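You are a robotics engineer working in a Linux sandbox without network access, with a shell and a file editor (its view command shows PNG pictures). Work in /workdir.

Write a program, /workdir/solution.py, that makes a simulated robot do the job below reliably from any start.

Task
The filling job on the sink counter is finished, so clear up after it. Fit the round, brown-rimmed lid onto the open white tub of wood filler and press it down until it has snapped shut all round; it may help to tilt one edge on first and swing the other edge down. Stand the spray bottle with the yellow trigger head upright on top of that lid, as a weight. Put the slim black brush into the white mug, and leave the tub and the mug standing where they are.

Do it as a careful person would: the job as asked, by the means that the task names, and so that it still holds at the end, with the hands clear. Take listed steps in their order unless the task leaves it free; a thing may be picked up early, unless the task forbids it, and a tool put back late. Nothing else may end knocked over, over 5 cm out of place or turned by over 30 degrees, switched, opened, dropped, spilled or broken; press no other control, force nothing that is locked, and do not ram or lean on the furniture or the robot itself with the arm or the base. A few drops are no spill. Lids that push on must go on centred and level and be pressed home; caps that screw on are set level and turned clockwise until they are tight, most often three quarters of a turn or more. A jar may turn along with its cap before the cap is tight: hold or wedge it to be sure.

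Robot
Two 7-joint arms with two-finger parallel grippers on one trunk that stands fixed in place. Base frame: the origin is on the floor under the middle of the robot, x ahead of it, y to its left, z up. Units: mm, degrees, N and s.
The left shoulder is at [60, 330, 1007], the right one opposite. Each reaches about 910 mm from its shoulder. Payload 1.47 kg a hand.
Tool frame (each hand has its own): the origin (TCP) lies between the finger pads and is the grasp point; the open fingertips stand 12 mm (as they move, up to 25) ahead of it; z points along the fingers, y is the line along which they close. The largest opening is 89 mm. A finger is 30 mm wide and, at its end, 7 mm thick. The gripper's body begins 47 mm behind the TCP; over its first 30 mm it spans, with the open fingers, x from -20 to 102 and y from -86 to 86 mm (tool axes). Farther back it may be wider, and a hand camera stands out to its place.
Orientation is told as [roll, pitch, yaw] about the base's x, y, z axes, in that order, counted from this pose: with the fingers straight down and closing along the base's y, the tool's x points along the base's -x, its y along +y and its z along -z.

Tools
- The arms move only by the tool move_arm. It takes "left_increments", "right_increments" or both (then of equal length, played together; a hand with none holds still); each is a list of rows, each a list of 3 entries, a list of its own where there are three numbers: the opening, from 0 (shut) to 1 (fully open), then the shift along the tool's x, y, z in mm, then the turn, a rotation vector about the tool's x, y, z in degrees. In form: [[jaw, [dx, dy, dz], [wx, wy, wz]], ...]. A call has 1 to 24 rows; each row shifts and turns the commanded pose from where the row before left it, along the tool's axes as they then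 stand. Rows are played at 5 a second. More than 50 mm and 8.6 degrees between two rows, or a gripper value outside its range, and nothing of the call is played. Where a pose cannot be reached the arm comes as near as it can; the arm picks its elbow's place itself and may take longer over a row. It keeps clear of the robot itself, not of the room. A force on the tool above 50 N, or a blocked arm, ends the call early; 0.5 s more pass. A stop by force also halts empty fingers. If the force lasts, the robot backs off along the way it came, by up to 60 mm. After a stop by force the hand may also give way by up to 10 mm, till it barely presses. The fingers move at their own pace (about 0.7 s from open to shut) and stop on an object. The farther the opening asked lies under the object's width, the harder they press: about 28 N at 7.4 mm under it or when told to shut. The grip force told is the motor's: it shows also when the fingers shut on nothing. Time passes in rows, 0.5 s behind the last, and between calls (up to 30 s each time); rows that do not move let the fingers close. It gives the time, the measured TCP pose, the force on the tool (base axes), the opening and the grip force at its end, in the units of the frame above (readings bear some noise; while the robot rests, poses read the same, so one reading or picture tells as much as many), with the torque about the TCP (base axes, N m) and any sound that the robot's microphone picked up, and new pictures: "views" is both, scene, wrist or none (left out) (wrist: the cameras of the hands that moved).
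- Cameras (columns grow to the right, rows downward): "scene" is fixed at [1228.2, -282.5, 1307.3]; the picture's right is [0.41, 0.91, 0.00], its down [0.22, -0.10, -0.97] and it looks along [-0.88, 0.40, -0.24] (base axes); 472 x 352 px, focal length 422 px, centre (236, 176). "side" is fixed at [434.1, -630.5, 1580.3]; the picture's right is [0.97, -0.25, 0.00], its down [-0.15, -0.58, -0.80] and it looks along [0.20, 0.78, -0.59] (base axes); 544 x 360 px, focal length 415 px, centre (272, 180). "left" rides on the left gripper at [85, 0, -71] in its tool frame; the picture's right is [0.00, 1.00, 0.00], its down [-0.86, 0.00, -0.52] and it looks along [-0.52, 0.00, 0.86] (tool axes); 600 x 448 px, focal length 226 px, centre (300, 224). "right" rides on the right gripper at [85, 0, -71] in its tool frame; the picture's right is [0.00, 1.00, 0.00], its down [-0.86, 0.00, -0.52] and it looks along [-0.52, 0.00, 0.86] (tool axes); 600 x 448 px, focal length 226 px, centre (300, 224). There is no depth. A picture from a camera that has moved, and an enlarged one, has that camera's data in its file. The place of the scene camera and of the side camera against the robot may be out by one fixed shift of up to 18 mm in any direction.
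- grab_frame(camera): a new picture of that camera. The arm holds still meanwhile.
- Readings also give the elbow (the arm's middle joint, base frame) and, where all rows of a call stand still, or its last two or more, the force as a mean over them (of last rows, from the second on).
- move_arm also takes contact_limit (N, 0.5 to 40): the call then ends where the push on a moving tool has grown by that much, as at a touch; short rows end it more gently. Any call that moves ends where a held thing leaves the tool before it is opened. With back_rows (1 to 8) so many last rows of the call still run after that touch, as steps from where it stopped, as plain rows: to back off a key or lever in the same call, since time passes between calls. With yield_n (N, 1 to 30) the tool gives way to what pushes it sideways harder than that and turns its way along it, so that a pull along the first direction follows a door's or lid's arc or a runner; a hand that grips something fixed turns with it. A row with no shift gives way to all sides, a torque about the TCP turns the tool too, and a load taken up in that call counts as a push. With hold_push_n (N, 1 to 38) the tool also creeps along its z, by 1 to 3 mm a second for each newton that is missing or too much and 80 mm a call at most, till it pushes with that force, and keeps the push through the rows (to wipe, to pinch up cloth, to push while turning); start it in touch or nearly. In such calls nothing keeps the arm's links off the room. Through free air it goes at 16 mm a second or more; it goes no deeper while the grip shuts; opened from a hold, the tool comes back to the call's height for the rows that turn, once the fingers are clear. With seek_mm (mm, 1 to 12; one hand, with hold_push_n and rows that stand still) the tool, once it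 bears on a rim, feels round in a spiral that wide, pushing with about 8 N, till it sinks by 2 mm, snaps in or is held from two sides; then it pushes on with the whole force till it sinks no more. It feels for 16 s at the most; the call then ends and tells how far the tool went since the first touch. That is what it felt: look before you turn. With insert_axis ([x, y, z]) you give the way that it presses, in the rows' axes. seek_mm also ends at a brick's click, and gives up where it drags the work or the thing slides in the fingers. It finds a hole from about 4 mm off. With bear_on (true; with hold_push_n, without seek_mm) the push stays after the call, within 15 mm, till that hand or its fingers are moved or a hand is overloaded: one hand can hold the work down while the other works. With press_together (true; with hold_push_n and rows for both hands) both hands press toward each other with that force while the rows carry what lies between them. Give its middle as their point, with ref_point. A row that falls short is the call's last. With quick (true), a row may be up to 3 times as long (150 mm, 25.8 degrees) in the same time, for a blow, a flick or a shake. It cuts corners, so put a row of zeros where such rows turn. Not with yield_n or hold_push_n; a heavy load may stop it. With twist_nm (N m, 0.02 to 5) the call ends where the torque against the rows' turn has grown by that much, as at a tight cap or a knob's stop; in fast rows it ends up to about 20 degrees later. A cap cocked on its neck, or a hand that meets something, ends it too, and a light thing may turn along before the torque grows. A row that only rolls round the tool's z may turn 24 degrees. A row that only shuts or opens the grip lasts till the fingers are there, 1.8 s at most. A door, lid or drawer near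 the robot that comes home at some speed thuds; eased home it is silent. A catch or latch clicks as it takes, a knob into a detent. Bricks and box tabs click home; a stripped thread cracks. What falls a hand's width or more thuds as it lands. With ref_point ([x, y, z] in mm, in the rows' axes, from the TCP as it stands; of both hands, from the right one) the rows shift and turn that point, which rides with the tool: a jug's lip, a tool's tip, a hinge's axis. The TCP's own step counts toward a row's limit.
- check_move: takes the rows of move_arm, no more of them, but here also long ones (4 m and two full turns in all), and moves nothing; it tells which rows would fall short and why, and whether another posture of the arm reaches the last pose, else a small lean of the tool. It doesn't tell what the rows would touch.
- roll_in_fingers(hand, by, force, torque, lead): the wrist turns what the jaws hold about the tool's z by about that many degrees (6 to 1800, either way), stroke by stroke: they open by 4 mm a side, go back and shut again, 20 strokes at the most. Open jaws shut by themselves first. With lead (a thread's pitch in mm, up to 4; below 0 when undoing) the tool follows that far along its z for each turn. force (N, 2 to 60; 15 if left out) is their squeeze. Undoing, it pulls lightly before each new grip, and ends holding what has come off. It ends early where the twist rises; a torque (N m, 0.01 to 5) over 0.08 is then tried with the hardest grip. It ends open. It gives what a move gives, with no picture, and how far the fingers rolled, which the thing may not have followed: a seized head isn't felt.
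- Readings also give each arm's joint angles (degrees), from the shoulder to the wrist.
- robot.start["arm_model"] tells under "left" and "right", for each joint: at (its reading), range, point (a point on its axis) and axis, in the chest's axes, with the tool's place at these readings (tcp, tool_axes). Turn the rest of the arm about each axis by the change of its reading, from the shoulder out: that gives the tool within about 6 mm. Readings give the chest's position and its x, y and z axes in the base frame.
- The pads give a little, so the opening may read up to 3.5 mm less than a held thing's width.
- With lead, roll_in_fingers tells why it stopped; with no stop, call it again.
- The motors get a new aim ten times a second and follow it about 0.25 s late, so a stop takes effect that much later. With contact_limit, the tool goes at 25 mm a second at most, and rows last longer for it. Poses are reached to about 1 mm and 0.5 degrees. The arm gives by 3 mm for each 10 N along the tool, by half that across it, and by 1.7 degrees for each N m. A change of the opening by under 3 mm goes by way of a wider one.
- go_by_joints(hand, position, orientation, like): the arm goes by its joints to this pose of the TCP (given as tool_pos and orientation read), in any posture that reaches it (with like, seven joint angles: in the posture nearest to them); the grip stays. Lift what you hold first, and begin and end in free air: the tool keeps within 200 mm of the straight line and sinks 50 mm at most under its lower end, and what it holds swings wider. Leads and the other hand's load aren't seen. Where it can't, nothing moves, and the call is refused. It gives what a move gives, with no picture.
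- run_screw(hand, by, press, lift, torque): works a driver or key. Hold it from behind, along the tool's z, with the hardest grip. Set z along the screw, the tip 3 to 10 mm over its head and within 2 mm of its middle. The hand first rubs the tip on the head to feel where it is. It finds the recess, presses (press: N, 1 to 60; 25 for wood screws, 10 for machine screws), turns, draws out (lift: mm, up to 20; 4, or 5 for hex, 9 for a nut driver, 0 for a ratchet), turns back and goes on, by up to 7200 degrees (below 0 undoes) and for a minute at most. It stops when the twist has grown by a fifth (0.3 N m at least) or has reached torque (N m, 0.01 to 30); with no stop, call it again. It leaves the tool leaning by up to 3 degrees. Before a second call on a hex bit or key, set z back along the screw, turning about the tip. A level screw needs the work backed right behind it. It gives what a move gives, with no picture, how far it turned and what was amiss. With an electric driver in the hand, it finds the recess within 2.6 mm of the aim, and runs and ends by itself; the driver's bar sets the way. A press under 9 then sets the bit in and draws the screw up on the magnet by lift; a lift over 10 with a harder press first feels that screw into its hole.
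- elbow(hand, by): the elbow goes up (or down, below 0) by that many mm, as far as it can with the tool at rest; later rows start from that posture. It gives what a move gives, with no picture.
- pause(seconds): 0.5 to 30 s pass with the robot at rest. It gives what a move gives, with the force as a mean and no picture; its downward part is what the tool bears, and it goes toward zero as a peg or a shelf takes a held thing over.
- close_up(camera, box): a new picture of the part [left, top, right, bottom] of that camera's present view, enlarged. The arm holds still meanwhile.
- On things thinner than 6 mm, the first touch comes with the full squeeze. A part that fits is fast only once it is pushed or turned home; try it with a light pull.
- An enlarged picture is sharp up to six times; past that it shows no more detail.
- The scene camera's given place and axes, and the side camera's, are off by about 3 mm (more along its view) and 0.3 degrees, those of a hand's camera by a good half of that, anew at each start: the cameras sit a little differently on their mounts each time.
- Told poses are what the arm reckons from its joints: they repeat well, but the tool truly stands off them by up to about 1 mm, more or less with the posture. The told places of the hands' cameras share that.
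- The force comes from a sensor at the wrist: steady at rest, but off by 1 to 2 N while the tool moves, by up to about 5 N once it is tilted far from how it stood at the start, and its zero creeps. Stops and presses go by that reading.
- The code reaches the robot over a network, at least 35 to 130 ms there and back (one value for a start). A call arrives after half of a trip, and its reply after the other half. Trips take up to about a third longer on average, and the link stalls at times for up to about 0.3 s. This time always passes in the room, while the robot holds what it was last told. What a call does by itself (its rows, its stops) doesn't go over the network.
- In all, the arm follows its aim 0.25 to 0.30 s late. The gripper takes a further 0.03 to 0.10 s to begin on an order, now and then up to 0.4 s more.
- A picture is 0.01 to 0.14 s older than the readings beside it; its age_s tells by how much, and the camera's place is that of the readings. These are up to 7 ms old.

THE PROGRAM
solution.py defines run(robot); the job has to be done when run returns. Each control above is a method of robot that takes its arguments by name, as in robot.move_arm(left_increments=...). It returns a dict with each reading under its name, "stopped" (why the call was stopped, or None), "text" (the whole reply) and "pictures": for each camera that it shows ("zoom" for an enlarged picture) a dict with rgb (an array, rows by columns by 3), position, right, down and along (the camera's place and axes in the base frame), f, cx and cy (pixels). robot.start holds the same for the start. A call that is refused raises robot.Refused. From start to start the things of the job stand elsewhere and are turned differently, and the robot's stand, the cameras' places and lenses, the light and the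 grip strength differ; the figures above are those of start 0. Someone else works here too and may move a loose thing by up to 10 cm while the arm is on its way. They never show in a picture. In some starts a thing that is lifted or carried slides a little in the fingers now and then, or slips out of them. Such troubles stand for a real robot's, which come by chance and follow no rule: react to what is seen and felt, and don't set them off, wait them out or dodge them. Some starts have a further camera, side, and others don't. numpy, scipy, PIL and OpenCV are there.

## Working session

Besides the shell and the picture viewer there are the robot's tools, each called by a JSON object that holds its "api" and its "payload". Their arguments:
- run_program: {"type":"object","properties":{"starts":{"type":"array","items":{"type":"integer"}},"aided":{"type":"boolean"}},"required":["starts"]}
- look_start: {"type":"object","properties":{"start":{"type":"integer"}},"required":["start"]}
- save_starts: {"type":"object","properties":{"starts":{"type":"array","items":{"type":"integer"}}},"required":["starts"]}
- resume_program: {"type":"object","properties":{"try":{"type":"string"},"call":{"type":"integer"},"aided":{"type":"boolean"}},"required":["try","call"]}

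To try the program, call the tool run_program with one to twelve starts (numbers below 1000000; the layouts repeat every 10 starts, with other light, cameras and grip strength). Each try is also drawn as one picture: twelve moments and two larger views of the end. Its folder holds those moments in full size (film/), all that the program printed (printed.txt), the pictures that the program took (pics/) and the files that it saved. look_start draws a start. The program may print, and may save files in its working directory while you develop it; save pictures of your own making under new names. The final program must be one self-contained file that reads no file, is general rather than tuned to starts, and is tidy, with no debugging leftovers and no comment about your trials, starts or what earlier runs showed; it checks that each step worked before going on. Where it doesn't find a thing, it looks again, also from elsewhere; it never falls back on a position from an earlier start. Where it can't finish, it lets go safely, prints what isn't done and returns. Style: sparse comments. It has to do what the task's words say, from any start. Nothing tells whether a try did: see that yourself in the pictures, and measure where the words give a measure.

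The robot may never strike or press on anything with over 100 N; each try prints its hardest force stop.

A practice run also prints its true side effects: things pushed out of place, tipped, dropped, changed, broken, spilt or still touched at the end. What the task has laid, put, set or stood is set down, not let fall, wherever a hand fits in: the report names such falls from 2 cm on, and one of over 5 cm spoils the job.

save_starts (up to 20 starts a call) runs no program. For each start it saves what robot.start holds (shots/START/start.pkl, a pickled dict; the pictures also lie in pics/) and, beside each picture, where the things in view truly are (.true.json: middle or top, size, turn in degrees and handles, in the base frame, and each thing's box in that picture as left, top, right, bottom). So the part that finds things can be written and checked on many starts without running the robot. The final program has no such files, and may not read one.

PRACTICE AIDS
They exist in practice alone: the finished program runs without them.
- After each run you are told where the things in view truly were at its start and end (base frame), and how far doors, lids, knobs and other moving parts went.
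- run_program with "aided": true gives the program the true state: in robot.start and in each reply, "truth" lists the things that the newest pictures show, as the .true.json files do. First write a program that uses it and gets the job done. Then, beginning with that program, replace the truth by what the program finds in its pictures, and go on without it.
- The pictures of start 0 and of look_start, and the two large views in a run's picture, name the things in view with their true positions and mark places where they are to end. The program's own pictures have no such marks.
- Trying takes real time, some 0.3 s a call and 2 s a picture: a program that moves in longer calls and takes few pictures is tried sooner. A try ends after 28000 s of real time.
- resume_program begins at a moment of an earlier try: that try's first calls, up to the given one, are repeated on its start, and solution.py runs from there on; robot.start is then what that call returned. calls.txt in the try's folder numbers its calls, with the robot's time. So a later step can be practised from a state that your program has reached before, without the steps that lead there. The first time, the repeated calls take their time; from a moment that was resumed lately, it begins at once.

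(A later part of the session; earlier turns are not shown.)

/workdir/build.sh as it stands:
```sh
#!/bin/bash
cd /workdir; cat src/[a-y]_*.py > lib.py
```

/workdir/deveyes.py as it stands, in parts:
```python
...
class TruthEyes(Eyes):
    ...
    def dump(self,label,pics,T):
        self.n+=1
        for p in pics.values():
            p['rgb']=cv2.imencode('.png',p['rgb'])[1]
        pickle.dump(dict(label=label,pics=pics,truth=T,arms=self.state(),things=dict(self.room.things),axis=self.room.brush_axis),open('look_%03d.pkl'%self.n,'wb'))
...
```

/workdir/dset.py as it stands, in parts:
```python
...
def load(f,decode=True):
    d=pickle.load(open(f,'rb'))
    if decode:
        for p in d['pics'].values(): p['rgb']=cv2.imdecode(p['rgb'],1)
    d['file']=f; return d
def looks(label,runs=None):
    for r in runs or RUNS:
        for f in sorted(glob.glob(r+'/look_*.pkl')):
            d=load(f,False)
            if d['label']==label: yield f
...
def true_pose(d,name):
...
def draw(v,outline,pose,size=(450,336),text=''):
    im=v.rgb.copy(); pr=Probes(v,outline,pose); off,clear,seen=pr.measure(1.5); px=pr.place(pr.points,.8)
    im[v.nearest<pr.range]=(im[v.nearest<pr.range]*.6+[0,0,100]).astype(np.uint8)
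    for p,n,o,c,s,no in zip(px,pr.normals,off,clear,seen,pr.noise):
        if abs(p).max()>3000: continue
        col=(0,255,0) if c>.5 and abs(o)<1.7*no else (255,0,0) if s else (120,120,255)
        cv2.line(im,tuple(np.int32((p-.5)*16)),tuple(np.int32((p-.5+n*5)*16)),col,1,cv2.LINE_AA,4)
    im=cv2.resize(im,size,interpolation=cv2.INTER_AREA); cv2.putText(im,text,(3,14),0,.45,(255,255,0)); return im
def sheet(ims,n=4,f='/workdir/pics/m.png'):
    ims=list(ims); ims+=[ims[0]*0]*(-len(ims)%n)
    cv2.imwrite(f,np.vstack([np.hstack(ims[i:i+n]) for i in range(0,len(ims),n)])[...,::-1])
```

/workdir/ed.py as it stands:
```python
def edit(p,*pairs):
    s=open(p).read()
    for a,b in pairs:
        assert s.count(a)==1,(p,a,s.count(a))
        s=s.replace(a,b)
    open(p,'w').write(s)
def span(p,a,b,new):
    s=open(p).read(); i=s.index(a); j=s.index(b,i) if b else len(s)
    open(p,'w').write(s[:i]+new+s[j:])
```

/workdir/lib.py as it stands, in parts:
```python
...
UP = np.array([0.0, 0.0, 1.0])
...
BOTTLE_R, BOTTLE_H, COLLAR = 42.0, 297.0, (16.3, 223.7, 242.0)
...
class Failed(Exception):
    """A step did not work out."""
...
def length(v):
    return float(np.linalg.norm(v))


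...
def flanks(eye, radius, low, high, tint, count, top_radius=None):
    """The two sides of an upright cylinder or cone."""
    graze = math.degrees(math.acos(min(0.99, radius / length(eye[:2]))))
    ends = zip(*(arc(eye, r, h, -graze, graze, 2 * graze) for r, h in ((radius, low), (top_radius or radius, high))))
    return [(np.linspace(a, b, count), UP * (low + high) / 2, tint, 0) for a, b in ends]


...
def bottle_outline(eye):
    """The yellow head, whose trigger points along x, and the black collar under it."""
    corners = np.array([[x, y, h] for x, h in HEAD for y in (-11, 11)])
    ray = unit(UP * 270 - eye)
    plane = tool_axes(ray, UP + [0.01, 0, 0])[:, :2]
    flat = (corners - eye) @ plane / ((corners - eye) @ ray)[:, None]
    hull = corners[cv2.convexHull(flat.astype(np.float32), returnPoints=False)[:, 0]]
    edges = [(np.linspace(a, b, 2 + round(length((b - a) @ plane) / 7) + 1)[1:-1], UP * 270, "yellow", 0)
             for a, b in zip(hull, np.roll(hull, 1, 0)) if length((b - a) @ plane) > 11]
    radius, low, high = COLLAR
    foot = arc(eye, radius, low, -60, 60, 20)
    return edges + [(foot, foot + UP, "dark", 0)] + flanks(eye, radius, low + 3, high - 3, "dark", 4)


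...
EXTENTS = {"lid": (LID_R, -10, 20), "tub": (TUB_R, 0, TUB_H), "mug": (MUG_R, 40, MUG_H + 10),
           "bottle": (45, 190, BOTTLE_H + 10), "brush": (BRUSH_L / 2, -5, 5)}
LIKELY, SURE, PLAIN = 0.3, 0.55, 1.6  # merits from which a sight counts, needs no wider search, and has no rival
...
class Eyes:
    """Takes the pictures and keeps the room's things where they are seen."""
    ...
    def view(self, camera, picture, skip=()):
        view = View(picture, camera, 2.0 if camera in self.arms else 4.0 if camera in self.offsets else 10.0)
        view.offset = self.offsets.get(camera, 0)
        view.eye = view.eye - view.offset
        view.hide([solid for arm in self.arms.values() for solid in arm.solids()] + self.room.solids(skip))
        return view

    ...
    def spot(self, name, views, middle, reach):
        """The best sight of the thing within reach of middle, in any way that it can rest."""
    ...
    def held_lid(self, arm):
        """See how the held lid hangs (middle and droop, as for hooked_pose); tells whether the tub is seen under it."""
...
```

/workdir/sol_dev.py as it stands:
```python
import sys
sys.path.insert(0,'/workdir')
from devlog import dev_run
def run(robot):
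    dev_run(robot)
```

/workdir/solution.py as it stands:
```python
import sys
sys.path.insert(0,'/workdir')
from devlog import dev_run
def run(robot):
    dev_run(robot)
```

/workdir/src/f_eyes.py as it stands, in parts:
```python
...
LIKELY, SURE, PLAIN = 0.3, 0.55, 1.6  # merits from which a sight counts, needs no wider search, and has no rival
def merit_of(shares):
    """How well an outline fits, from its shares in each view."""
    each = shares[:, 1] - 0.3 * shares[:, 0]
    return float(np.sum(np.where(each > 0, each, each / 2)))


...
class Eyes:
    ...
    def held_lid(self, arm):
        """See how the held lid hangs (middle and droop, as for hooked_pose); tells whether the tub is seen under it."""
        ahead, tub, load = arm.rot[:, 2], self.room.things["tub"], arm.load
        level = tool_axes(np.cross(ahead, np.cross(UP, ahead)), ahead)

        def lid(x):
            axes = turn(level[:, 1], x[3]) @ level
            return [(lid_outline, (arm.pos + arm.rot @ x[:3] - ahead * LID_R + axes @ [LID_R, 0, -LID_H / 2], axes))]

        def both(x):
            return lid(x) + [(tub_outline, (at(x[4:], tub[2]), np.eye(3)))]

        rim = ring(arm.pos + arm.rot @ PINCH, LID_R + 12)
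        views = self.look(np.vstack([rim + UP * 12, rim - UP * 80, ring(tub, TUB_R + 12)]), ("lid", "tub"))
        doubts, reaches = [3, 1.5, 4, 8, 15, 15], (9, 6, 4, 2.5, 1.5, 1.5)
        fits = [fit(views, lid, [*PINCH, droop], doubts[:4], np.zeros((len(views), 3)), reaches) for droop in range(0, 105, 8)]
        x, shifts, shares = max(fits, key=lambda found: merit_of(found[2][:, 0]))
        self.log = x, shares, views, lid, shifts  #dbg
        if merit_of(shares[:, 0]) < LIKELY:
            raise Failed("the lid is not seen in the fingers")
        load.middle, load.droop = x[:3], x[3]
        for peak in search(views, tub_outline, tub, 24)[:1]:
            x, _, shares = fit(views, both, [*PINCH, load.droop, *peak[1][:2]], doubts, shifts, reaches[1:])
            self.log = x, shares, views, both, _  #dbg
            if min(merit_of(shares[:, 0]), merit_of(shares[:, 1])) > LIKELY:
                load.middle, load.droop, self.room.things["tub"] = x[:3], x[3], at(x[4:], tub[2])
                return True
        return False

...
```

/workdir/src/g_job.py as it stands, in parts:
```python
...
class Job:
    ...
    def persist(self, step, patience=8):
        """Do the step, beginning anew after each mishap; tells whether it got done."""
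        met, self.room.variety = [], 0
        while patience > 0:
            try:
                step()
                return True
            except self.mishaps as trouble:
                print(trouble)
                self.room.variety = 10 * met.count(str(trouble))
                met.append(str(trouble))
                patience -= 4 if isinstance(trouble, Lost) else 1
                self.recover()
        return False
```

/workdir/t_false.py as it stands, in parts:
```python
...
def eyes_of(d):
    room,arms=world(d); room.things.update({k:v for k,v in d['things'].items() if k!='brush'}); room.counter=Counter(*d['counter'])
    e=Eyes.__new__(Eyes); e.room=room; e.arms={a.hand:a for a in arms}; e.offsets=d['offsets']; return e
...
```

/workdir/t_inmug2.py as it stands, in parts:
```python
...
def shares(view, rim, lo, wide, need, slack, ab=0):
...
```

View /workdir/pics/m.png

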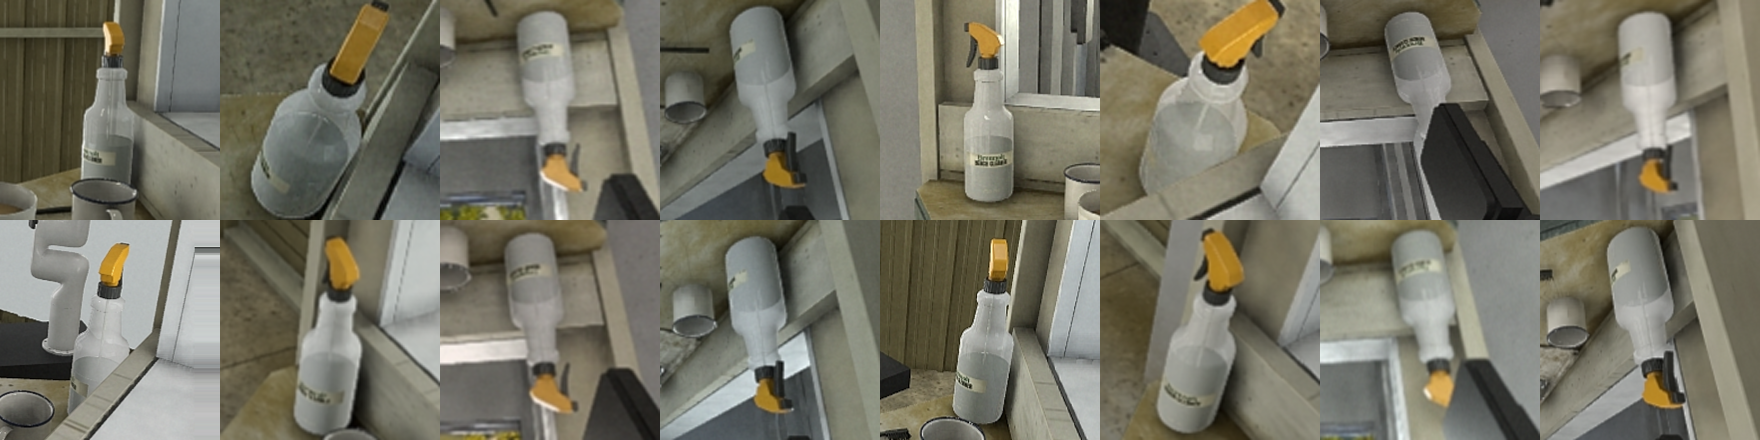

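```bash
cd /workdir; cp lib.py /tmp/lib_old.py; python - <<'P'
from ed import *
edit('src/c_vision.py',
('''    """The yellow head, whose trigger points along x, and the black collar under it."""''','''    """The yellow head, whose trigger points along x, the black collar under it, and the pale body's upper part."""'''),
('''    return edges + [(foot, foot + UP, "dark", 0)] + flanks(eye, radius, low + 3, high - 3, "dark", 4)''',
'''    edges += [(foot, foot + UP, "dark", 0)] + flanks(eye, radius, low + 3, high - 3, "dark", 4)
    return edges + flanks(eye, BOTTLE_R, 112, 145, "light", 5)'''))
edit('src/f_eyes.py',('"bottle": (45, 190, BOTTLE_H + 10)','"bottle": (45, 125, BOTTLE_H + 10)'))
P
./build.sh; cat > t_body2.py <<'P'
from t_false import *
import importlib.util,lib
def mod(p):
    sp=importlib.util.spec_from_file_location('m',p); m=importlib.util.module_from_spec(sp); sp.loader.exec_module(m); return m
old=mod('/tmp/lib_old.py'); res=[]
for run in sorted(glob.glob('/workdir/runs/072*')+glob.glob('/workdir/runs/061*')+glob.glob('/workdir/runs/053_start74'))[int(sys.argv[1])::2]:
    for f in list(looks('bottle',[run]))[:9]:
        d=load(f); tp=true_pose(d,'bottle')
        if not tp: continue
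        e=eyes_of(d); vs=[e.view(k,p,('bottle',)) for k,p in d['pics'].items() if k!='side']; row=[]
        for m in (old,lib):
            s=m.Eyes.spot(e,'bottle',vs,tp[1]+[3,-2,0],16); row.append((length((s.foot-tp[1])[:2]),s.merit) if s else (99,0))
        res.append((f[14:],row))
pickle.dump(res,open('/tmp/body_%s.pkl'%sys.argv[1],'wb'))
P
export OMP_NUM_THREADS=1; (timeout 560 python t_body2.py 0 & timeout 560 python t_body2.py 1; wait); python - <<'P'
import pickle,numpy as np
np.set_printoptions(precision=2,suppress=True,linewidth=160)
o=pickle.load(open('/tmp/body_0.pkl','rb'))+pickle.load(open('/tmp/body_1.pkl','rb')); a=np.array([r for _,r in o]); print(len(a))
for i in (0,1): print('err',np.percentile(a[:,i,0],[50,80,95,100]),'merit',np.percentile(a[:,i,1],[0,5,20,50]))
for k in np.argsort(-a[:,:,0].max(1))[:14]: print(o[k][0],a[k].ravel())
for k in np.argsort(a[:,1,1])[:8]: print(o[k][0],a[k].ravel())
P
```

```text
202
err [ 1.96  3.57  7.41 12.04] merit [0.44 0.54 0.85 1.04]
err [1.76 2.7  3.43 4.9 ] merit [0.36 0.47 0.75 0.92]
072_start124/look_031.pkl [12.04  0.44  2.29  0.4 ]
072_start124/look_029.pkl [12.03  0.46  2.29  0.4 ]
072_start124/look_037.pkl [11.73  0.46  2.26  0.4 ]
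072_start124/look_004.pkl [11.68  0.47  1.8   0.47]
072_start124/look_003.pkl [11.63  0.49  1.79  0.36]
072_start124/look_039.pkl [11.62  0.46  2.3   0.4 ]
072_start124/look_005.pkl [11.54  0.44  2.32  0.39]
072_start124/look_030.pkl [11.3   0.45  1.66  0.48]
072_start124/look_038.pkl [11.27  0.46  1.56  0.47]
061_start96/look_037.pkl [7.84 0.99 1.57 1.03]
061_start96/look_021.pkl [7.42 0.98 1.73 1.25]
061_start96/look_022.pkl [7.37 0.95 1.52 1.03]
061_start96/look_020.pkl [7.36 0.94 1.39 1.03]
072_start120/look_021.pkl [6.61 0.6  2.62 0.46]
072_start124/look_003.pkl [11.63  0.49  1.79  0.36]
061_start96/look_003.pkl [0.36 0.62 0.86 0.38]
072_start124/look_005.pkl [11.54  0.44  2.32  0.39]
072_start124/look_037.pkl [11.73  0.46  2.26  0.4 ]
072_start124/look_031.pkl [12.04  0.44  2.29  0.4 ]
072_start124/look_039.pkl [11.62  0.46  2.3   0.4 ]
061_start96/look_005.pkl [0.31 0.63 0.79 0.4 ]
072_start124/look_029.pkl [12.03  0.46  2.29  0.4 ]
```

```bash
cd /workdir; python - <<'P'
from ed import *
edit('src/g_job.py',('''                met.append(str(trouble))
''','''                if self.room.variety:
                    self.waiting.clear()
                met.append(str(trouble))
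'''))
P
./build.sh; grep -h "held_lid" runs/072_start12*/log.txt runs/061_start54/log.txt runs/061_start34/log.txt | awk '{$1=$1};1' | cut -c1-150 | grep -v "si[0-9]" | sed 's/rel err.*//' ; cat > t_held3.py <<'P'
from t_false import *
ims=[]
for a in sys.argv[1:]:
    run,n=a.split(':'); d=load('/workdir/runs/%s/look_%03d.pkl'%(run,int(n))); e=eyes_of(d)
    arm=[a for a in e.arms.values() if a.load][0]; e.look=lambda pts,skip:[e.view(k,p,skip) for k,p in d['pics'].items()]
    try: r=e.held_lid(arm)
    except Failed as x: r=x
    x,sh,vs,parts,shifts=e.log; print(r,x,sh[:,0].round(2).tolist())
    for v,s in zip(vs,shifts):
        o,(p,R)=parts(x)[0]; ims.append(draw(v,o,(p+s,R),(600,448)))
    ims+=[ims[0]*0]*(3-len(vs))
sheet(ims,3)
P
python t_held3.py 072_start124:22 061_start54:20
```

```text
139s #91 L16 held_lid True [ -0.1 -0.9 61.7 13.4 685.7 -109.4] sc84/100,96/100 ri45/52,36/39 le59/60,66/66 
142s #95 L17 held_lid True [ 0.1 -1. 61.2 13.5 685.2 -109.4] sc92/100,96/100 ri44/61,27/27 le58/60,89/96 
151s #102 L18 held_lid True [ 0. -0.6 60.7 9.8 685.4 -109.5] sc84/100,67/100 ri55/65,24/34 le60/60,73/84 
166s #99 L20 held_lid True [ 0.4 -0.8 63.1 2.8 420.2 -568.6] sc32/75,87/100 ri43/60,66/66 le0/0,79/88 
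169s #103 L21 held_lid True [ -0. -1.1 62.8 2.8 420.2 -569. ] sc24/75,87/100 ri49/60,85/96 le0/0,30/36 
179s #110 L22 held_lid False [ 0.3 -0.2 61.8 2.1 420.4 -569.4] sc26/75,70/100 ri35/58,74/88 le14/24,30/36 
185s #119 L24 held_lid True [ 0.3 -0.9 62.7 2.9 420.1 -568.4] sc33/75,85/100 ri46/60,66/66 le0/0,79/88 
188s #123 L25 held_lid True [ 1.3 -0.9 62.7 2.9 420.6 -569. ] sc25/75,85/100 ri48/60,83/96 le0/0,30/36 
198s #130 L26 held_lid True [ 0.5 -0.6 61.7 3.2 420.5 -569.1] sc27/75,69/100 ri42/60,77/90 le8/16,30/36 
112s #87 L16 held_lid True [ -0.2 0.6 60.9 2. 654.4 -140.2] sc74/100,94/100 ri52/61,23/34 le47/58,66/66 
114s #91 L17 held_lid True [ -1. 0.3 63.6 2. 655.3 -140.1] sc84/100,93/100 ri60/69,28/29 le55/58,82/96 
123s #98 L18 held_lid True [ -0.9 0.3 64.1 2. 653.8 -140. ] sc93/100,54/100 ri51/59,17/34 le42/58,69/86 
115s #90 L16 held_lid True [ -1.8 -0.1 62. 1.8 627.1 -142.7] sc69/71,98/100 ri44/63,30/33 le49/58,66/66 
117s #94 L17 held_lid True [ -1.5 -0.3 61.8 1.8 627.5 -142.4] sc70/73,98/100 ri50/67,31/31 le52/58,88/96 
127s #101 L18 held_lid True [ -1.3 -0.5 61.5 1.9 626. -142.2] sc56/73,75/96 ri44/59,18/35 le43/58,72/81 
155s #97 L18 held_lid the lid is not seen in the fingers [-1.6 -0.5 67.4 1.3] sc28/75 ri38/58 le0/0 tilt 1
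231s #143 L26 held_lid True [ 1.2 0.3 62.6 2.4 417.8 -572.1] sc32/73,75/100 ri37/58,66/66 le13/28,39/56 
233s #147 L27 held_lid True [ -1.6 0.6 61.3 1.9 418.7 -572.6] sc23/73,79/100 ri49/58,87/96 le26/30,12/12 
243s #154 L28 held_lid the lid is not seen in the fingers [-2.5 -1.3 61.5 -2.5] sc17/73 ri26/56 le16/20 tilt 12
336s #218 L39 held_lid True [ 4.9 -0.6 63.7 2.6 417.2 -572.2] sc32/73,86/100 ri45/62,66/66 le7/32,39/56 
338s #222 L40 held_lid True [ -0.9 0.1 61.5 1.8 418.3 -572.5] sc20/73,81/100 ri50/58,87/96 le26/30,14/14 
348s #229 L41 held_lid the lid is not seen in the fingers [-1.7 -0.1 61.1 3.8] sc16/73 ri46/60 le6/16 tilt 12
438s #292 L52 held_lid True [ -1.5 -0. 62.5 2. 418.5 -572.2] sc30/75,82/100 ri49/58,66/66 le38/38,53/70 
440s #296 L53 held_lid True [ -1.5 0.2 62.2 2.3 418.6 -572.2] sc26/75,78/100 ri48/58,83/96 le39/40,22/22 
450s #303 L54 held_lid True [ -1.7 0.3 63. 2.4 418.9 -572.2] sc29/75,62/96 ri44/58,59/86 le28/28,18/18 
156s #100 L20 held_lid True [ -0.4 0.3 63.9 1.6 418.9 -571.5] sc84/100,89/100 ri35/54,66/66 le0/0,60/66 
159s #104 L21 held_lid True [ -0.2 0. 64.4 1.7 419.1 -571.8] sc85/100,91/100 ri38/54,87/98 le0/0,16/22 
169s #111 L22 held_lid True [ -0. -0.3 64.5 1.6 419.2 -571.2] sc77/85,51/100 ri47/62,79/91 le0/0,24/30 
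True [   0.2   -0.3   61.6    2.2  420.5 -569.8] [[0.76, 0.3], [0.58, 0.3], [0.24, 0.2]]Traceback (most recent call last):
  File "/workdir/t_held3.py", line 5, in <module>
    arm=[a for a in e.arms.values() if a.load][0]; e.look=lambda pts,skip:[e.view(k,p,skip) for k,p in d['pics'].items()]
        ~~~~~~~~~~~~~~~~~~~~~~~~~~~~~~~~~~~~~~^^^
IndexError: list index out of range
```

View /workdir/pics/m.png

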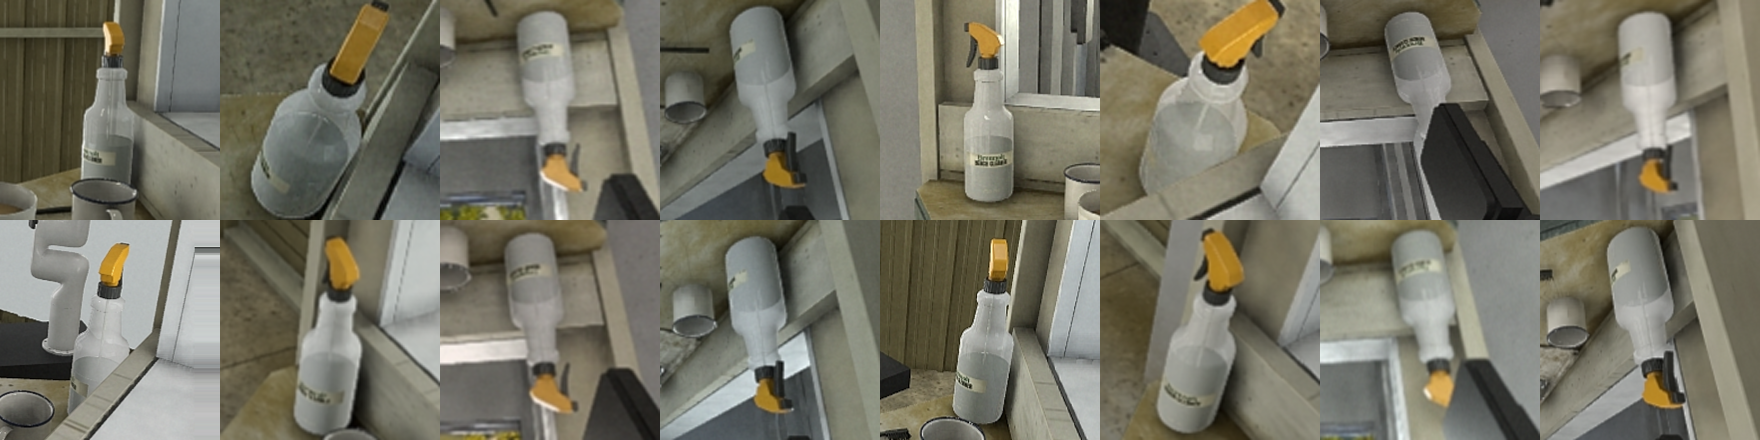

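```bash
cd /workdir; python t_held3.py 072_start124:22 061_start54:18
```

```text
True [   0.2   -0.3   61.6    2.2  420.5 -569.8] [[0.76, 0.3], [0.58, 0.3], [0.24, 0.2]]
True [  -0.5   -0.4   61.8    1.6  417.7 -572.2] [[0.76, 0.31], [0.54, 0.39], [0.0, 0.0]]
```

View /workdir/pics/m.png

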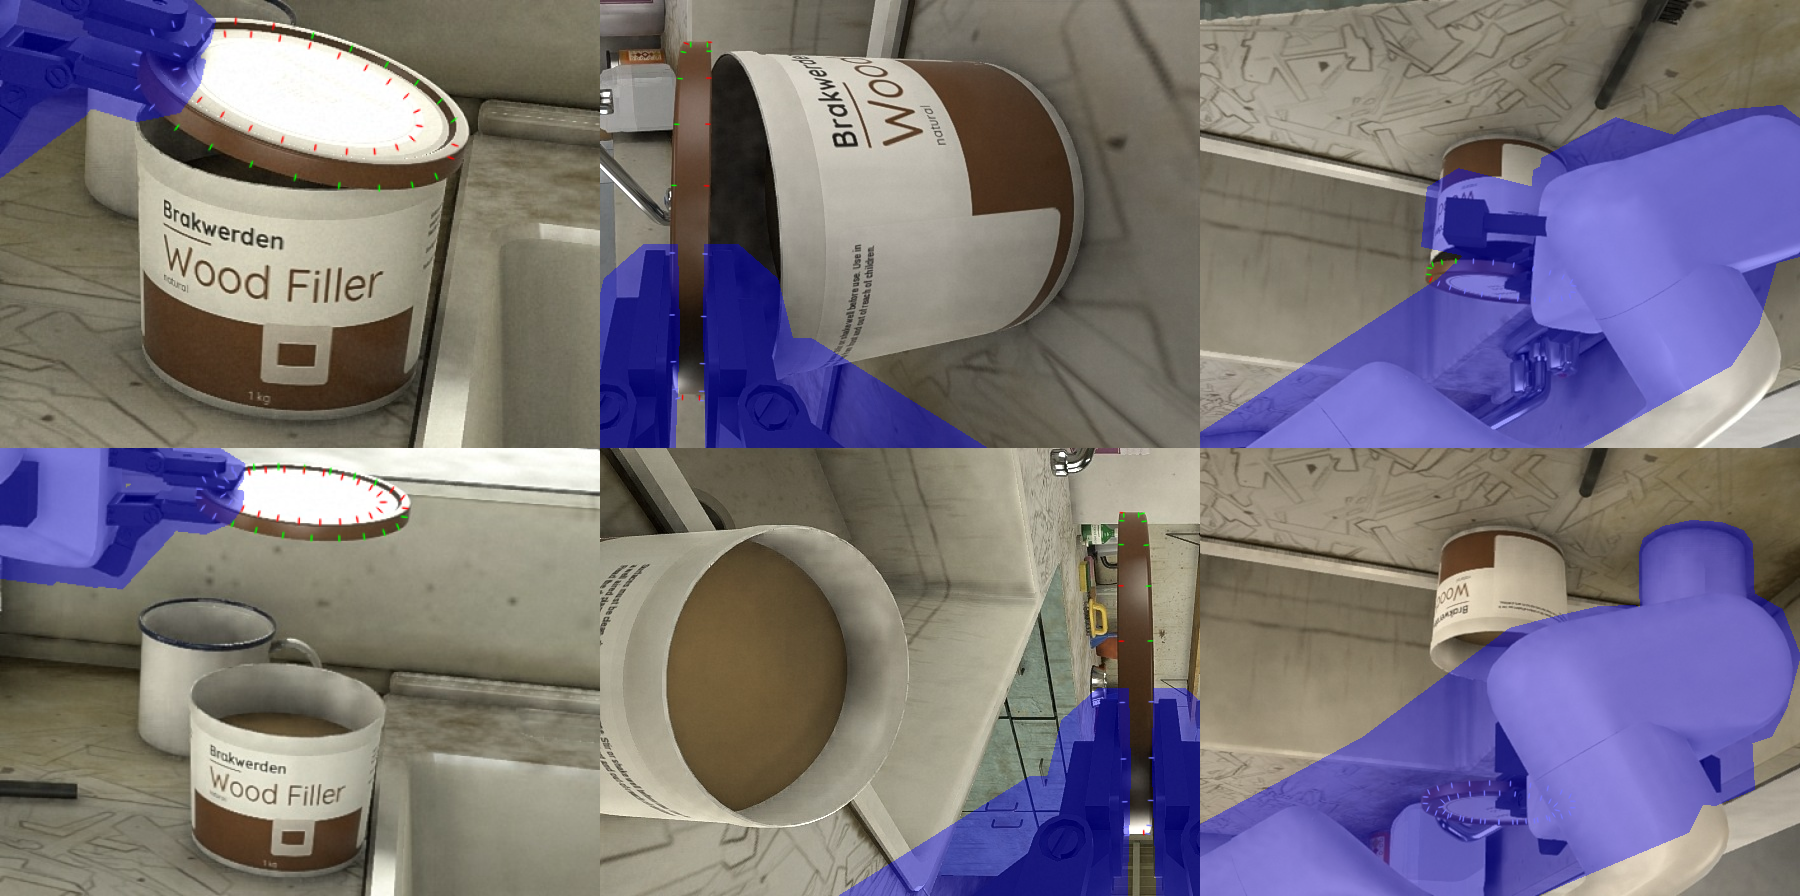

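```bash
cd /workdir; python - <<'P'
from ed import *
edit('src/f_eyes.py',('''        if merit_of(shares[:, 0]) < LIKELY:
            raise Failed("the lid is not seen in the fingers")''','''        if merit_of(shares[:, 0]) < LIKELY / 2:  # glare may wash out the label
            raise Failed("the lid is not seen in the fingers")'''),
('''            if min(merit_of(shares[:, 0]), merit_of(shares[:, 1])) > LIKELY:''','''            if min(2 * merit_of(shares[:, 0]), merit_of(shares[:, 1])) > LIKELY:'''))
P
./build.sh; cp sol_dev.py solution.py; python -c "import lib,devlog"
```

```text
(no output)
```

{"api": "run_program", "payload": {"starts": [124,54,130,131,132,133,134,135,136,137,138,139], "aided": true}}

```text
start 124: the program ran to its end; ended at 397 s after 306 calls; force stops 0; side effects: none; picture: runs/073_start124/film.png
truly, at the start (base frame, mm): wood filler tub middle [420.0, -569.0, 990.0], turned -90.0 degrees; spray bottle of green cleaner middle [615.0, -320.0, 1064.0], turned -90.0 degrees; lid middle [260.0, -559.0, 950.0], turned -90.0 degrees; black detail brush middle [438.0, -374.0, 949.0], turned 101.0 degrees; enamel mug middle [560.0, -524.0, 985.0], turned -90.0 degrees; spray trigger middle [615.0, -291.0, 1196.0], turned to -0.0 degrees (shut 0.0, open 18.0); spray head middle [615.0, -312.0, 1100.0], turned -90.0 degrees
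truly, at the end (base frame, mm): wood filler tub middle [423.0, -570.0, 990.0], turned -90.0 degrees; spray bottle of green cleaner middle [423.0, -569.0, 1157.0], turned -94.0 degrees; lid middle [423.0, -570.0, 1033.0], turned -115.0 degrees; black detail brush middle [562.0, -525.0, 1004.0], turned 82.0 degrees; enamel mug middle [560.0, -524.0, 985.0], turned -90.0 degrees; spray trigger middle [425.0, -540.0, 1289.0], turned to -0.0 degrees (shut 0.0, open 18.0); spray head middle [424.0, -562.0, 1193.0], turned -94.0 degrees
truly, parts that move: spray trigger turns from 0 (shut) to 18 (open) degrees: -0 at the start, -0 to -0 on the way, -0 at the end; swing spout turns from -35 (shut) to 70 (open) degrees: 0 at the start, 0 to 0 on the way, 0 at the end; hot tap turns from 0 (shut) to 85 (open) degrees: 0 at the start, 0 to 0 on the way, 0 at the end; cold tap turns from 0 (shut) to 85 (open) degrees: 0 at the start, 0 to 0 on the way, 0 at the end
NO SIDE
end 394s 306 calls

start 54: the program ran to its end; ended at 441 s after 339 calls; force stops 0; side effects: none; picture: runs/073_start54/film.png
truly, at the start (base frame, mm): wood filler tub middle [420.0, -569.0, 990.0], turned -90.0 degrees; spray bottle of green cleaner middle [615.0, -320.0, 1064.0], turned -90.0 degrees; lid middle [260.0, -559.0, 950.0], turned -90.0 degrees; black detail brush middle [438.0, -374.0, 949.0], turned 101.0 degrees; enamel mug middle [560.0, -524.0, 985.0], turned -90.0 degrees; spray head middle [615.0, -313.0, 1100.0], turned -90.0 degrees; spray trigger middle [615.0, -291.0, 1196.0], turned to -0.0 degrees (shut 0.0, open 18.0)
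truly, at the end (base frame, mm): wood filler tub middle [421.0, -569.0, 990.0], turned -90.0 degrees; spray bottle of green cleaner middle [422.0, -569.0, 1157.0], turned -95.0 degrees; lid middle [421.0, -569.0, 1033.0], turned -113.0 degrees; black detail brush middle [558.0, -489.0, 1008.0], turned 59.0 degrees; enamel mug middle [556.0, -518.0, 985.0], turned -90.0 degrees; spray trigger middle [425.0, -540.0, 1289.0], turned to -0.0 degrees (shut 0.0, open 18.0); spray head middle [423.0, -561.0, 1193.0], turned -95.0 degrees
truly, parts that move: spray trigger turns from 0 (shut) to 18 (open) degrees: -0 at the start, -0 to -0 on the way, -0 at the end; swing spout turns from -35 (shut) to 70 (open) degrees: 0 at the start, 0 to 0 on the way, 0 at the end; hot tap turns from 0 (shut) to 85 (open) degrees: 0 at the start, 0 to 0 on the way, 0 at the end; cold tap turns from 0 (shut) to 85 (open) degrees: 0 at the start, 0 to 0 on the way, 0 at the end
NO SIDE
348s #261 the brush did not come between the fingers
end 440s 339 calls

start 130: the program ran to its end; ended at 375 s after 343 calls; force stops 0; side effects: none; picture: runs/073_start130/film.png
truly, at the start (base frame, mm): wood filler tub middle [685.0, -109.0, 990.0], turned 164.0 degrees; spray bottle of green cleaner middle [662.0, 207.0, 1064.0], turned -45.0 degrees; lid middle [581.0, -213.0, 950.0], turned -45.0 degrees; black detail brush middle [638.0, 60.0, 949.0], turned -123.0 degrees; enamel mug middle [768.0, 24.0, 985.0], turned -45.0 degrees; spray trigger middle [642.0, 228.0, 1196.0], turned to -0.0 degrees (shut 0.0, open 18.0); spray head middle [657.0, 213.0, 1100.0], turned -45.0 degrees
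truly, at the end (base frame, mm): wood filler tub middle [685.0, -108.0, 990.0], turned 162.0 degrees; spray bottle of green cleaner middle [686.0, -107.0, 1157.0], turned -48.0 degrees; lid middle [685.0, -108.0, 1033.0], turned -46.0 degrees; black detail brush middle [769.0, 27.0, 1007.0], turned -47.0 degrees; enamel mug middle [768.0, 25.0, 985.0], turned -45.0 degrees; spray trigger middle [667.0, -86.0, 1289.0], turned to -0.0 degrees (shut 0.0, open 18.0); spray head middle [681.0, -101.0, 1193.0], turned -48.0 degrees
truly, parts that move: spray trigger turns from 0 (shut) to 18 (open) degrees: -0 at the start, -0 to -0 on the way, -0 at the end; swing spout turns from -35 (shut) to 70 (open) degrees: 0 at the start, 0 to 0 on the way, 0 at the end; hot tap turns from 0 (shut) to 85 (open) degrees: 0 at the start, 0 to 0 on the way, 0 at the end; cold tap turns from 0 (shut) to 85 (open) degrees: 0 at the start, 0 to 0 on the way, 0 at the end
end 373s 342 calls

start 131: the program ran to its end; ended at 406 s after 385 calls; force stops 0; side effects: none; picture: runs/073_start131/film.png
truly, at the start (base frame, mm): wood filler tub middle [685.0, -175.0, 990.0], turned -144.0 degrees; spray bottle of green cleaner middle [617.0, 182.0, 1064.0], turned -45.0 degrees; lid middle [535.0, -238.0, 950.0], turned -45.0 degrees; black detail brush middle [571.0, -26.0, 949.0], turned 65.0 degrees; enamel mug middle [723.0, -1.0, 985.0], turned -45.0 degrees; spray trigger middle [597.0, 202.0, 1196.0], turned to -0.0 degrees (shut 0.0, open 18.0); spray head middle [612.0, 187.0, 1100.0], turned -45.0 degrees
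truly, at the end (base frame, mm): wood filler tub middle [680.0, -167.0, 990.0], turned -142.0 degrees; spray bottle of green cleaner middle [683.0, -164.0, 1157.0], turned -53.0 degrees; lid middle [680.0, -167.0, 1033.0], turned -45.0 degrees; black detail brush middle [730.0, 1.0, 1005.0], turned 125.0 degrees; enamel mug middle [723.0, -1.0, 985.0], turned -45.0 degrees; spray trigger middle [665.0, -141.0, 1289.0], turned to -0.0 degrees (shut 0.0, open 18.0); spray head middle [678.0, -158.0, 1193.0], turned -53.0 degrees
truly, parts that move: spray trigger turns from 0 (shut) to 18 (open) degrees: -0 at the start, -0 to -0 on the way, -0 at the end; swing spout turns from -35 (shut) to 70 (open) degrees: 0 at the start, 0 to 0 on the way, 0 at the end; hot tap turns from 0 (shut) to 85 (open) degrees: 0 at the start, 0 to 0 on the way, 0 at the end; cold tap turns from 0 (shut) to 85 (open) degrees: 0 at the start, 0 to 0 on the way, 0 at the end
end 405s 385 calls

start 132: the program ran to its end; ended at 385 s after 357 calls; force stops 0; side effects: none; picture: runs/073_start132/film.png
truly, at the start (base frame, mm): wood filler tub middle [664.0, -128.0, 990.0], turned 20.0 degrees; spray bottle of green cleaner middle [611.0, 188.0, 1064.0], turned -45.0 degrees; lid middle [529.0, -232.0, 950.0], turned -45.0 degrees; black detail brush middle [567.0, 45.0, 949.0], turned 87.0 degrees; enamel mug middle [716.0, 5.0, 985.0], turned -45.0 degrees; spray trigger middle [590.0, 209.0, 1196.0], turned to -0.0 degrees (shut 0.0, open 18.0); spray head middle [606.0, 193.0, 1100.0], turned -45.0 degrees
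truly, at the end (base frame, mm): wood filler tub middle [663.0, -127.0, 990.0], turned 21.0 degrees; spray bottle of green cleaner middle [660.0, -123.0, 1157.0], turned -48.0 degrees; lid middle [663.0, -127.0, 1033.0], turned -46.0 degrees; black detail brush middle [779.0, -6.0, 1004.0], turned 83.0 degrees; enamel mug middle [785.0, 1.0, 985.0], turned -44.0 degrees; spray trigger middle [641.0, -101.0, 1289.0], turned to -0.0 degrees (shut 0.0, open 18.0); spray head middle [655.0, -117.0, 1193.0], turned -48.0 degrees
truly, parts that move: spray trigger turns from 0 (shut) to 18 (open) degrees: -0 at the start, -0 to -0 on the way, -0 at the end; swing spout turns from -35 (shut) to 70 (open) degrees: 0 at the start, 0 to 0 on the way, 0 at the end; hot tap turns from 0 (shut) to 85 (open) degrees: 0 at the start, 0 to 0 on the way, 0 at the end; cold tap turns from 0 (shut) to 85 (open) degrees: 0 at the start, 0 to 0 on the way, 0 at the end
end 383s 357 calls

start 133: the program ran to its end; ended at 473 s after 441 calls; force stops 0; side effects: none; picture: runs/073_start133/film.png
truly, at the start (base frame, mm): wood filler tub middle [624.0, -172.0, 990.0], turned 120.0 degrees; spray bottle of green cleaner middle [572.0, 175.0, 1064.0], turned -45.0 degrees; lid middle [490.0, -245.0, 950.0], turned -45.0 degrees; black detail brush middle [549.0, 35.0, 949.0], turned -92.0 degrees; enamel mug middle [740.0, -36.0, 985.0], turned 87.0 degrees; spray trigger middle [552.0, 195.0, 1196.0], turned to -0.0 degrees (shut 0.0, open 18.0); spray head middle [567.0, 180.0, 1100.0], turned -45.0 degrees
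truly, at the end (base frame, mm): wood filler tub middle [620.0, -168.0, 990.0], turned 119.0 degrees; spray bottle of green cleaner middle [620.0, -168.0, 1157.0], turned -56.0 degrees; lid middle [620.0, -168.0, 1033.0], turned -43.0 degrees; black detail brush middle [753.0, -45.0, 1004.0], turned -161.0 degrees; enamel mug middle [740.0, -36.0, 985.0], turned 87.0 degrees; spray trigger middle [604.0, -144.0, 1289.0], turned to -0.0 degrees (shut 0.0, open 18.0); spray head middle [616.0, -162.0, 1193.0], turned -56.0 degrees
truly, parts that move: spray trigger turns from 0 (shut) to 18 (open) degrees: -0 at the start, -0 to -0 on the way, -0 at the end; swing spout turns from -35 (shut) to 70 (open) degrees: 0 at the start, 0 to 0 on the way, 0 at the end; hot tap turns from 0 (shut) to 85 (open) degrees: 0 at the start, 0 to 0 on the way, 0 at the end; cold tap turns from 0 (shut) to 85 (open) degrees: 0 at the start, 0 to 0 on the way, 0 at the end
299s #256 the bottle has slid in the fingers
end 471s 441 calls

start 134: the program ran to its end; ended at 776 s after 661 calls; force stops 0; side effects: none; picture: runs/073_start134/film.png
truly, at the start (base frame, mm): wood filler tub middle [420.0, -569.0, 990.0], turned -90.0 degrees; spray bottle of green cleaner middle [615.0, -320.0, 1064.0], turned -90.0 degrees; lid middle [260.0, -559.0, 950.0], turned -90.0 degrees; black detail brush middle [438.0, -374.0, 949.0], turned 101.0 degrees; enamel mug middle [560.0, -524.0, 985.0], turned -90.0 degrees; spray head middle [615.0, -313.0, 1100.0], turned -90.0 degrees; spray trigger middle [615.0, -291.0, 1196.0], turned to -0.0 degrees (shut 0.0, open 18.0)
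truly, at the end (base frame, mm): wood filler tub middle [422.0, -568.0, 990.0], turned -90.0 degrees; spray bottle of green cleaner middle [422.0, -569.0, 1158.0], turned -93.0 degrees; lid middle [422.0, -568.0, 1034.0], turned -117.0 degrees; black detail brush middle [608.0, -441.0, 1012.0], turned 119.0 degrees; enamel mug middle [591.0, -434.0, 985.0], turned -90.0 degrees; spray trigger middle [423.0, -540.0, 1290.0], turned to -0.0 degrees (shut 0.0, open 18.0); spray head middle [422.0, -561.0, 1195.0], turned -93.0 degrees
truly, parts that move: spray trigger turns from 0 (shut) to 18 (open) degrees: -0 at the start, -0 to -0 on the way, -0 at the end; swing spout turns from -35 (shut) to 70 (open) degrees: 0 at the start, 0 to 0 on the way, 0 at the end; hot tap turns from 0 (shut) to 85 (open) degrees: 0 at the start, 0 to 0 on the way, 0 at the end; cold tap turns from 0 (shut) to 85 (open) degrees: 0 at the start, 0 to 0 on the way, 0 at the end
487s #367 the lid has not snapped shut
end 774s 661 calls

start 135: the program ran to its end; ended at 477 s after 394 calls; force stops 0; side effects: none; picture: runs/073_start135/film.png
truly, at the start (base frame, mm): wood filler tub middle [662.0, -139.0, 990.0], turned -45.0 degrees; spray bottle of green cleaner middle [624.0, 175.0, 1064.0], turned -45.0 degrees; lid middle [542.0, -245.0, 950.0], turned -45.0 degrees; black detail brush middle [548.0, 50.0, 949.0], turned -175.0 degrees; enamel mug middle [768.0, -23.0, 985.0], turned 89.0 degrees; spray trigger middle [604.0, 195.0, 1196.0], turned to -0.0 degrees (shut 0.0, open 18.0); spray head middle [619.0, 180.0, 1100.0], turned -45.0 degrees
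truly, at the end (base frame, mm): wood filler tub middle [662.0, -138.0, 990.0], turned -45.0 degrees; spray bottle of green cleaner middle [661.0, -136.0, 1157.0], turned -56.0 degrees; lid middle [662.0, -138.0, 1033.0], turned -46.0 degrees; black detail brush middle [783.0, -44.0, 1004.0], turned 142.0 degrees; enamel mug middle [768.0, -23.0, 985.0], turned 89.0 degrees; spray trigger middle [645.0, -112.0, 1289.0], turned to -0.0 degrees (shut 0.0, open 18.0); spray head middle [657.0, -130.0, 1193.0], turned -56.0 degrees
truly, parts that move: spray trigger turns from 0 (shut) to 18 (open) degrees: -0 at the start, -0 to -0 on the way, -0 at the end; swing spout turns from -35 (shut) to 70 (open) degrees: 0 at the start, 0 to 0 on the way, 0 at the end; hot tap turns from 0 (shut) to 85 (open) degrees: 0 at the start, 0 to 0 on the way, 0 at the end; cold tap turns from 0 (shut) to 85 (open) degrees: 0 at the start, 0 to 0 on the way, 0 at the end
NO SIDE
297s #214 the bottle has slid in the fingers
end 475s 394 calls

start 136: the program ran to its end; ended at 651 s after 600 calls; force stops 0; side effects: none; picture: runs/073_start136/film.png
truly, at the start (base frame, mm): wood filler tub middle [654.0, -139.0, 990.0], turned -31.0 degrees; spray bottle of green cleaner middle [630.0, 169.0, 1064.0], turned -45.0 degrees; lid middle [546.0, -249.0, 950.0], turned -45.0 degrees; black detail brush middle [584.0, -13.0, 949.0], turned 62.0 degrees; enamel mug middle [771.0, -32.0, 985.0], turned 100.0 degrees; spray trigger middle [610.0, 189.0, 1196.0], turned to -0.0 degrees (shut 0.0, open 18.0); spray head middle [625.0, 174.0, 1100.0], turned -45.0 degrees
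truly, at the end (base frame, mm): wood filler tub middle [650.0, -136.0, 990.0], turned -31.0 degrees; spray bottle of green cleaner middle [653.0, -138.0, 1157.0], turned -90.0 degrees; lid middle [650.0, -136.0, 1033.0], turned -45.0 degrees; black detail brush middle [785.0, -57.0, 1004.0], turned 153.0 degrees; enamel mug middle [771.0, -32.0, 985.0], turned 100.0 degrees; spray head middle [653.0, -131.0, 1193.0], turned -90.0 degrees; spray trigger middle [653.0, -109.0, 1289.0], turned to -0.0 degrees (shut 0.0, open 18.0)
truly, parts that move: spray trigger turns from 0 (shut) to 18 (open) degrees: -0 at the start, -0 to -0 on the way, -0 at the end; swing spout turns from -35 (shut) to 70 (open) degrees: 0 at the start, 0 to 0 on the way, 0 at the end; hot tap turns from 0 (shut) to 85 (open) degrees: 0 at the start, 0 to 0 on the way, 0 at the end; cold tap turns from 0 (shut) to 85 (open) degrees: 0 at the start, 0 to 0 on the way, 0 at the end
275s #236 the bottle has slid in the fingers
426s #389 the brush did not come between the fingers
475s #440 the brush slipped out of the fingers
539s #499 the brush slipped out of the fingers
end 650s 600 calls

start 137: the program ran to its end; ended at 477 s after 406 calls; force stops 0; side effects: none; picture: runs/073_start137/film.png
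truly, at the start (base frame, mm): wood filler tub middle [714.0, -143.0, 990.0], turned 45.0 degrees; spray bottle of green cleaner middle [695.0, 175.0, 1064.0], turned -45.0 degrees; lid middle [613.0, -245.0, 950.0], turned -45.0 degrees; black detail brush middle [658.0, -60.0, 949.0], turned 51.0 degrees; enamel mug middle [774.0, 28.0, 985.0], turned -42.0 degrees; spray trigger middle [675.0, 195.0, 1196.0], turned to -0.0 degrees (shut 0.0, open 18.0); spray head middle [690.0, 180.0, 1100.0], turned -45.0 degrees
truly, at the end (base frame, mm): wood filler tub middle [711.0, -140.0, 990.0], turned 45.0 degrees; spray bottle of green cleaner middle [709.0, -141.0, 1157.0], turned -51.0 degrees; lid middle [711.0, -140.0, 1033.0], turned -48.0 degrees; black detail brush middle [734.0, 29.0, 1016.0], turned 13.0 degrees; enamel mug middle [774.0, 28.0, 985.0], turned -43.0 degrees; spray trigger middle [691.0, -118.0, 1289.0], turned to -0.0 degrees (shut 0.0, open 18.0); spray head middle [704.0, -135.0, 1193.0], turned -51.0 degrees
truly, parts that move: spray trigger turns from 0 (shut) to 18 (open) degrees: -0 at the start, -0 to -0 on the way, -0 at the end; swing spout turns from -35 (shut) to 70 (open) degrees: 0 at the start, 0 to 0 on the way, 0 at the end; hot tap turns from 0 (shut) to 85 (open) degrees: 0 at the start, 0 to 0 on the way, 0 at the end; cold tap turns from 0 (shut) to 85 (open) degrees: 0 at the start, 0 to 0 on the way, 0 at the end
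377s #304 the brush slipped out of the fingers
end 474s 406 calls

start 138: the program ran to its end; ended at 351 s after 304 calls; force stops 0; side effects: none; picture: runs/073_start138/film.png
truly, at the start (base frame, mm): wood filler tub middle [628.0, -175.0, 990.0], turned -45.0 degrees; spray bottle of green cleaner middle [590.0, 138.0, 1064.0], turned -45.0 degrees; lid middle [508.0, -281.0, 950.0], turned -45.0 degrees; black detail brush middle [563.0, -109.0, 949.0], turned 43.0 degrees; enamel mug middle [695.0, -45.0, 985.0], turned -45.0 degrees; spray trigger middle [570.0, 158.0, 1196.0], turned to -0.0 degrees (shut 0.0, open 18.0); spray head middle [585.0, 143.0, 1100.0], turned -45.0 degrees
truly, at the end (base frame, mm): wood filler tub middle [627.0, -174.0, 990.0], turned -45.0 degrees; spray bottle of green cleaner middle [627.0, -165.0, 1157.0], turned -33.0 degrees; lid middle [627.0, -174.0, 1033.0], turned -41.0 degrees; black detail brush middle [667.0, -3.0, 1015.0], turned -61.0 degrees; enamel mug middle [695.0, -45.0, 985.0], turned -45.0 degrees; spray trigger middle [602.0, -149.0, 1289.0], turned to -0.0 degrees (shut 0.0, open 18.0); spray head middle [620.0, -161.0, 1193.0], turned -33.0 degrees
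truly, parts that move: spray trigger turns from 0 (shut) to 18 (open) degrees: -0 at the start, -0 to -0 on the way, -0 at the end; swing spout turns from -35 (shut) to 70 (open) degrees: 0 at the start, 0 to 0 on the way, 0 at the end; hot tap turns from 0 (shut) to 85 (open) degrees: 0 at the start, 0 to 0 on the way, 0 at the end; cold tap turns from 0 (shut) to 85 (open) degrees: 0 at the start, 0 to 0 on the way, 0 at the end
NO SIDE
end 350s 304 calls

start 139: the program ran to its end; ended at 412 s after 389 calls; force stops 0; side effects: none; picture: runs/073_start139/film.png
truly, at the start (base frame, mm): wood filler tub middle [625.0, -143.0, 990.0], turned 166.0 degrees; spray bottle of green cleaner middle [578.0, 181.0, 1064.0], turned -45.0 degrees; lid middle [496.0, -240.0, 950.0], turned -45.0 degrees; black detail brush middle [570.0, 19.0, 949.0], turned 65.0 degrees; enamel mug middle [728.0, 4.0, 985.0], turned 118.0 degrees; spray trigger middle [557.0, 201.0, 1196.0], turned to -0.0 degrees (shut 0.0, open 18.0); spray head middle [572.0, 186.0, 1100.0], turned -45.0 degrees
truly, at the end (base frame, mm): wood filler tub middle [623.0, -134.0, 990.0], turned 164.0 degrees; spray bottle of green cleaner middle [622.0, -135.0, 1157.0], turned -88.0 degrees; lid middle [623.0, -134.0, 1033.0], turned -47.0 degrees; black detail brush middle [750.0, -15.0, 1004.0], turned 144.0 degrees; enamel mug middle [728.0, 4.0, 985.0], turned 118.0 degrees; spray head middle [622.0, -127.0, 1193.0], turned -88.0 degrees; spray trigger middle [621.0, -106.0, 1289.0], turned to -0.0 degrees (shut 0.0, open 18.0)
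truly, parts that move: spray trigger turns from 0 (shut) to 18 (open) degrees: -0 at the start, -0 to -0 on the way, -0 at the end; swing spout turns from -35 (shut) to 70 (open) degrees: 0 at the start, 0 to 0 on the way, 0 at the end; hot tap turns from 0 (shut) to 85 (open) degrees: 0 at the start, 0 to 0 on the way, 0 at the end; cold tap turns from 0 (shut) to 85 (open) degrees: 0 at the start, 0 to 0 on the way, 0 at the end
end 410s 389 calls
```

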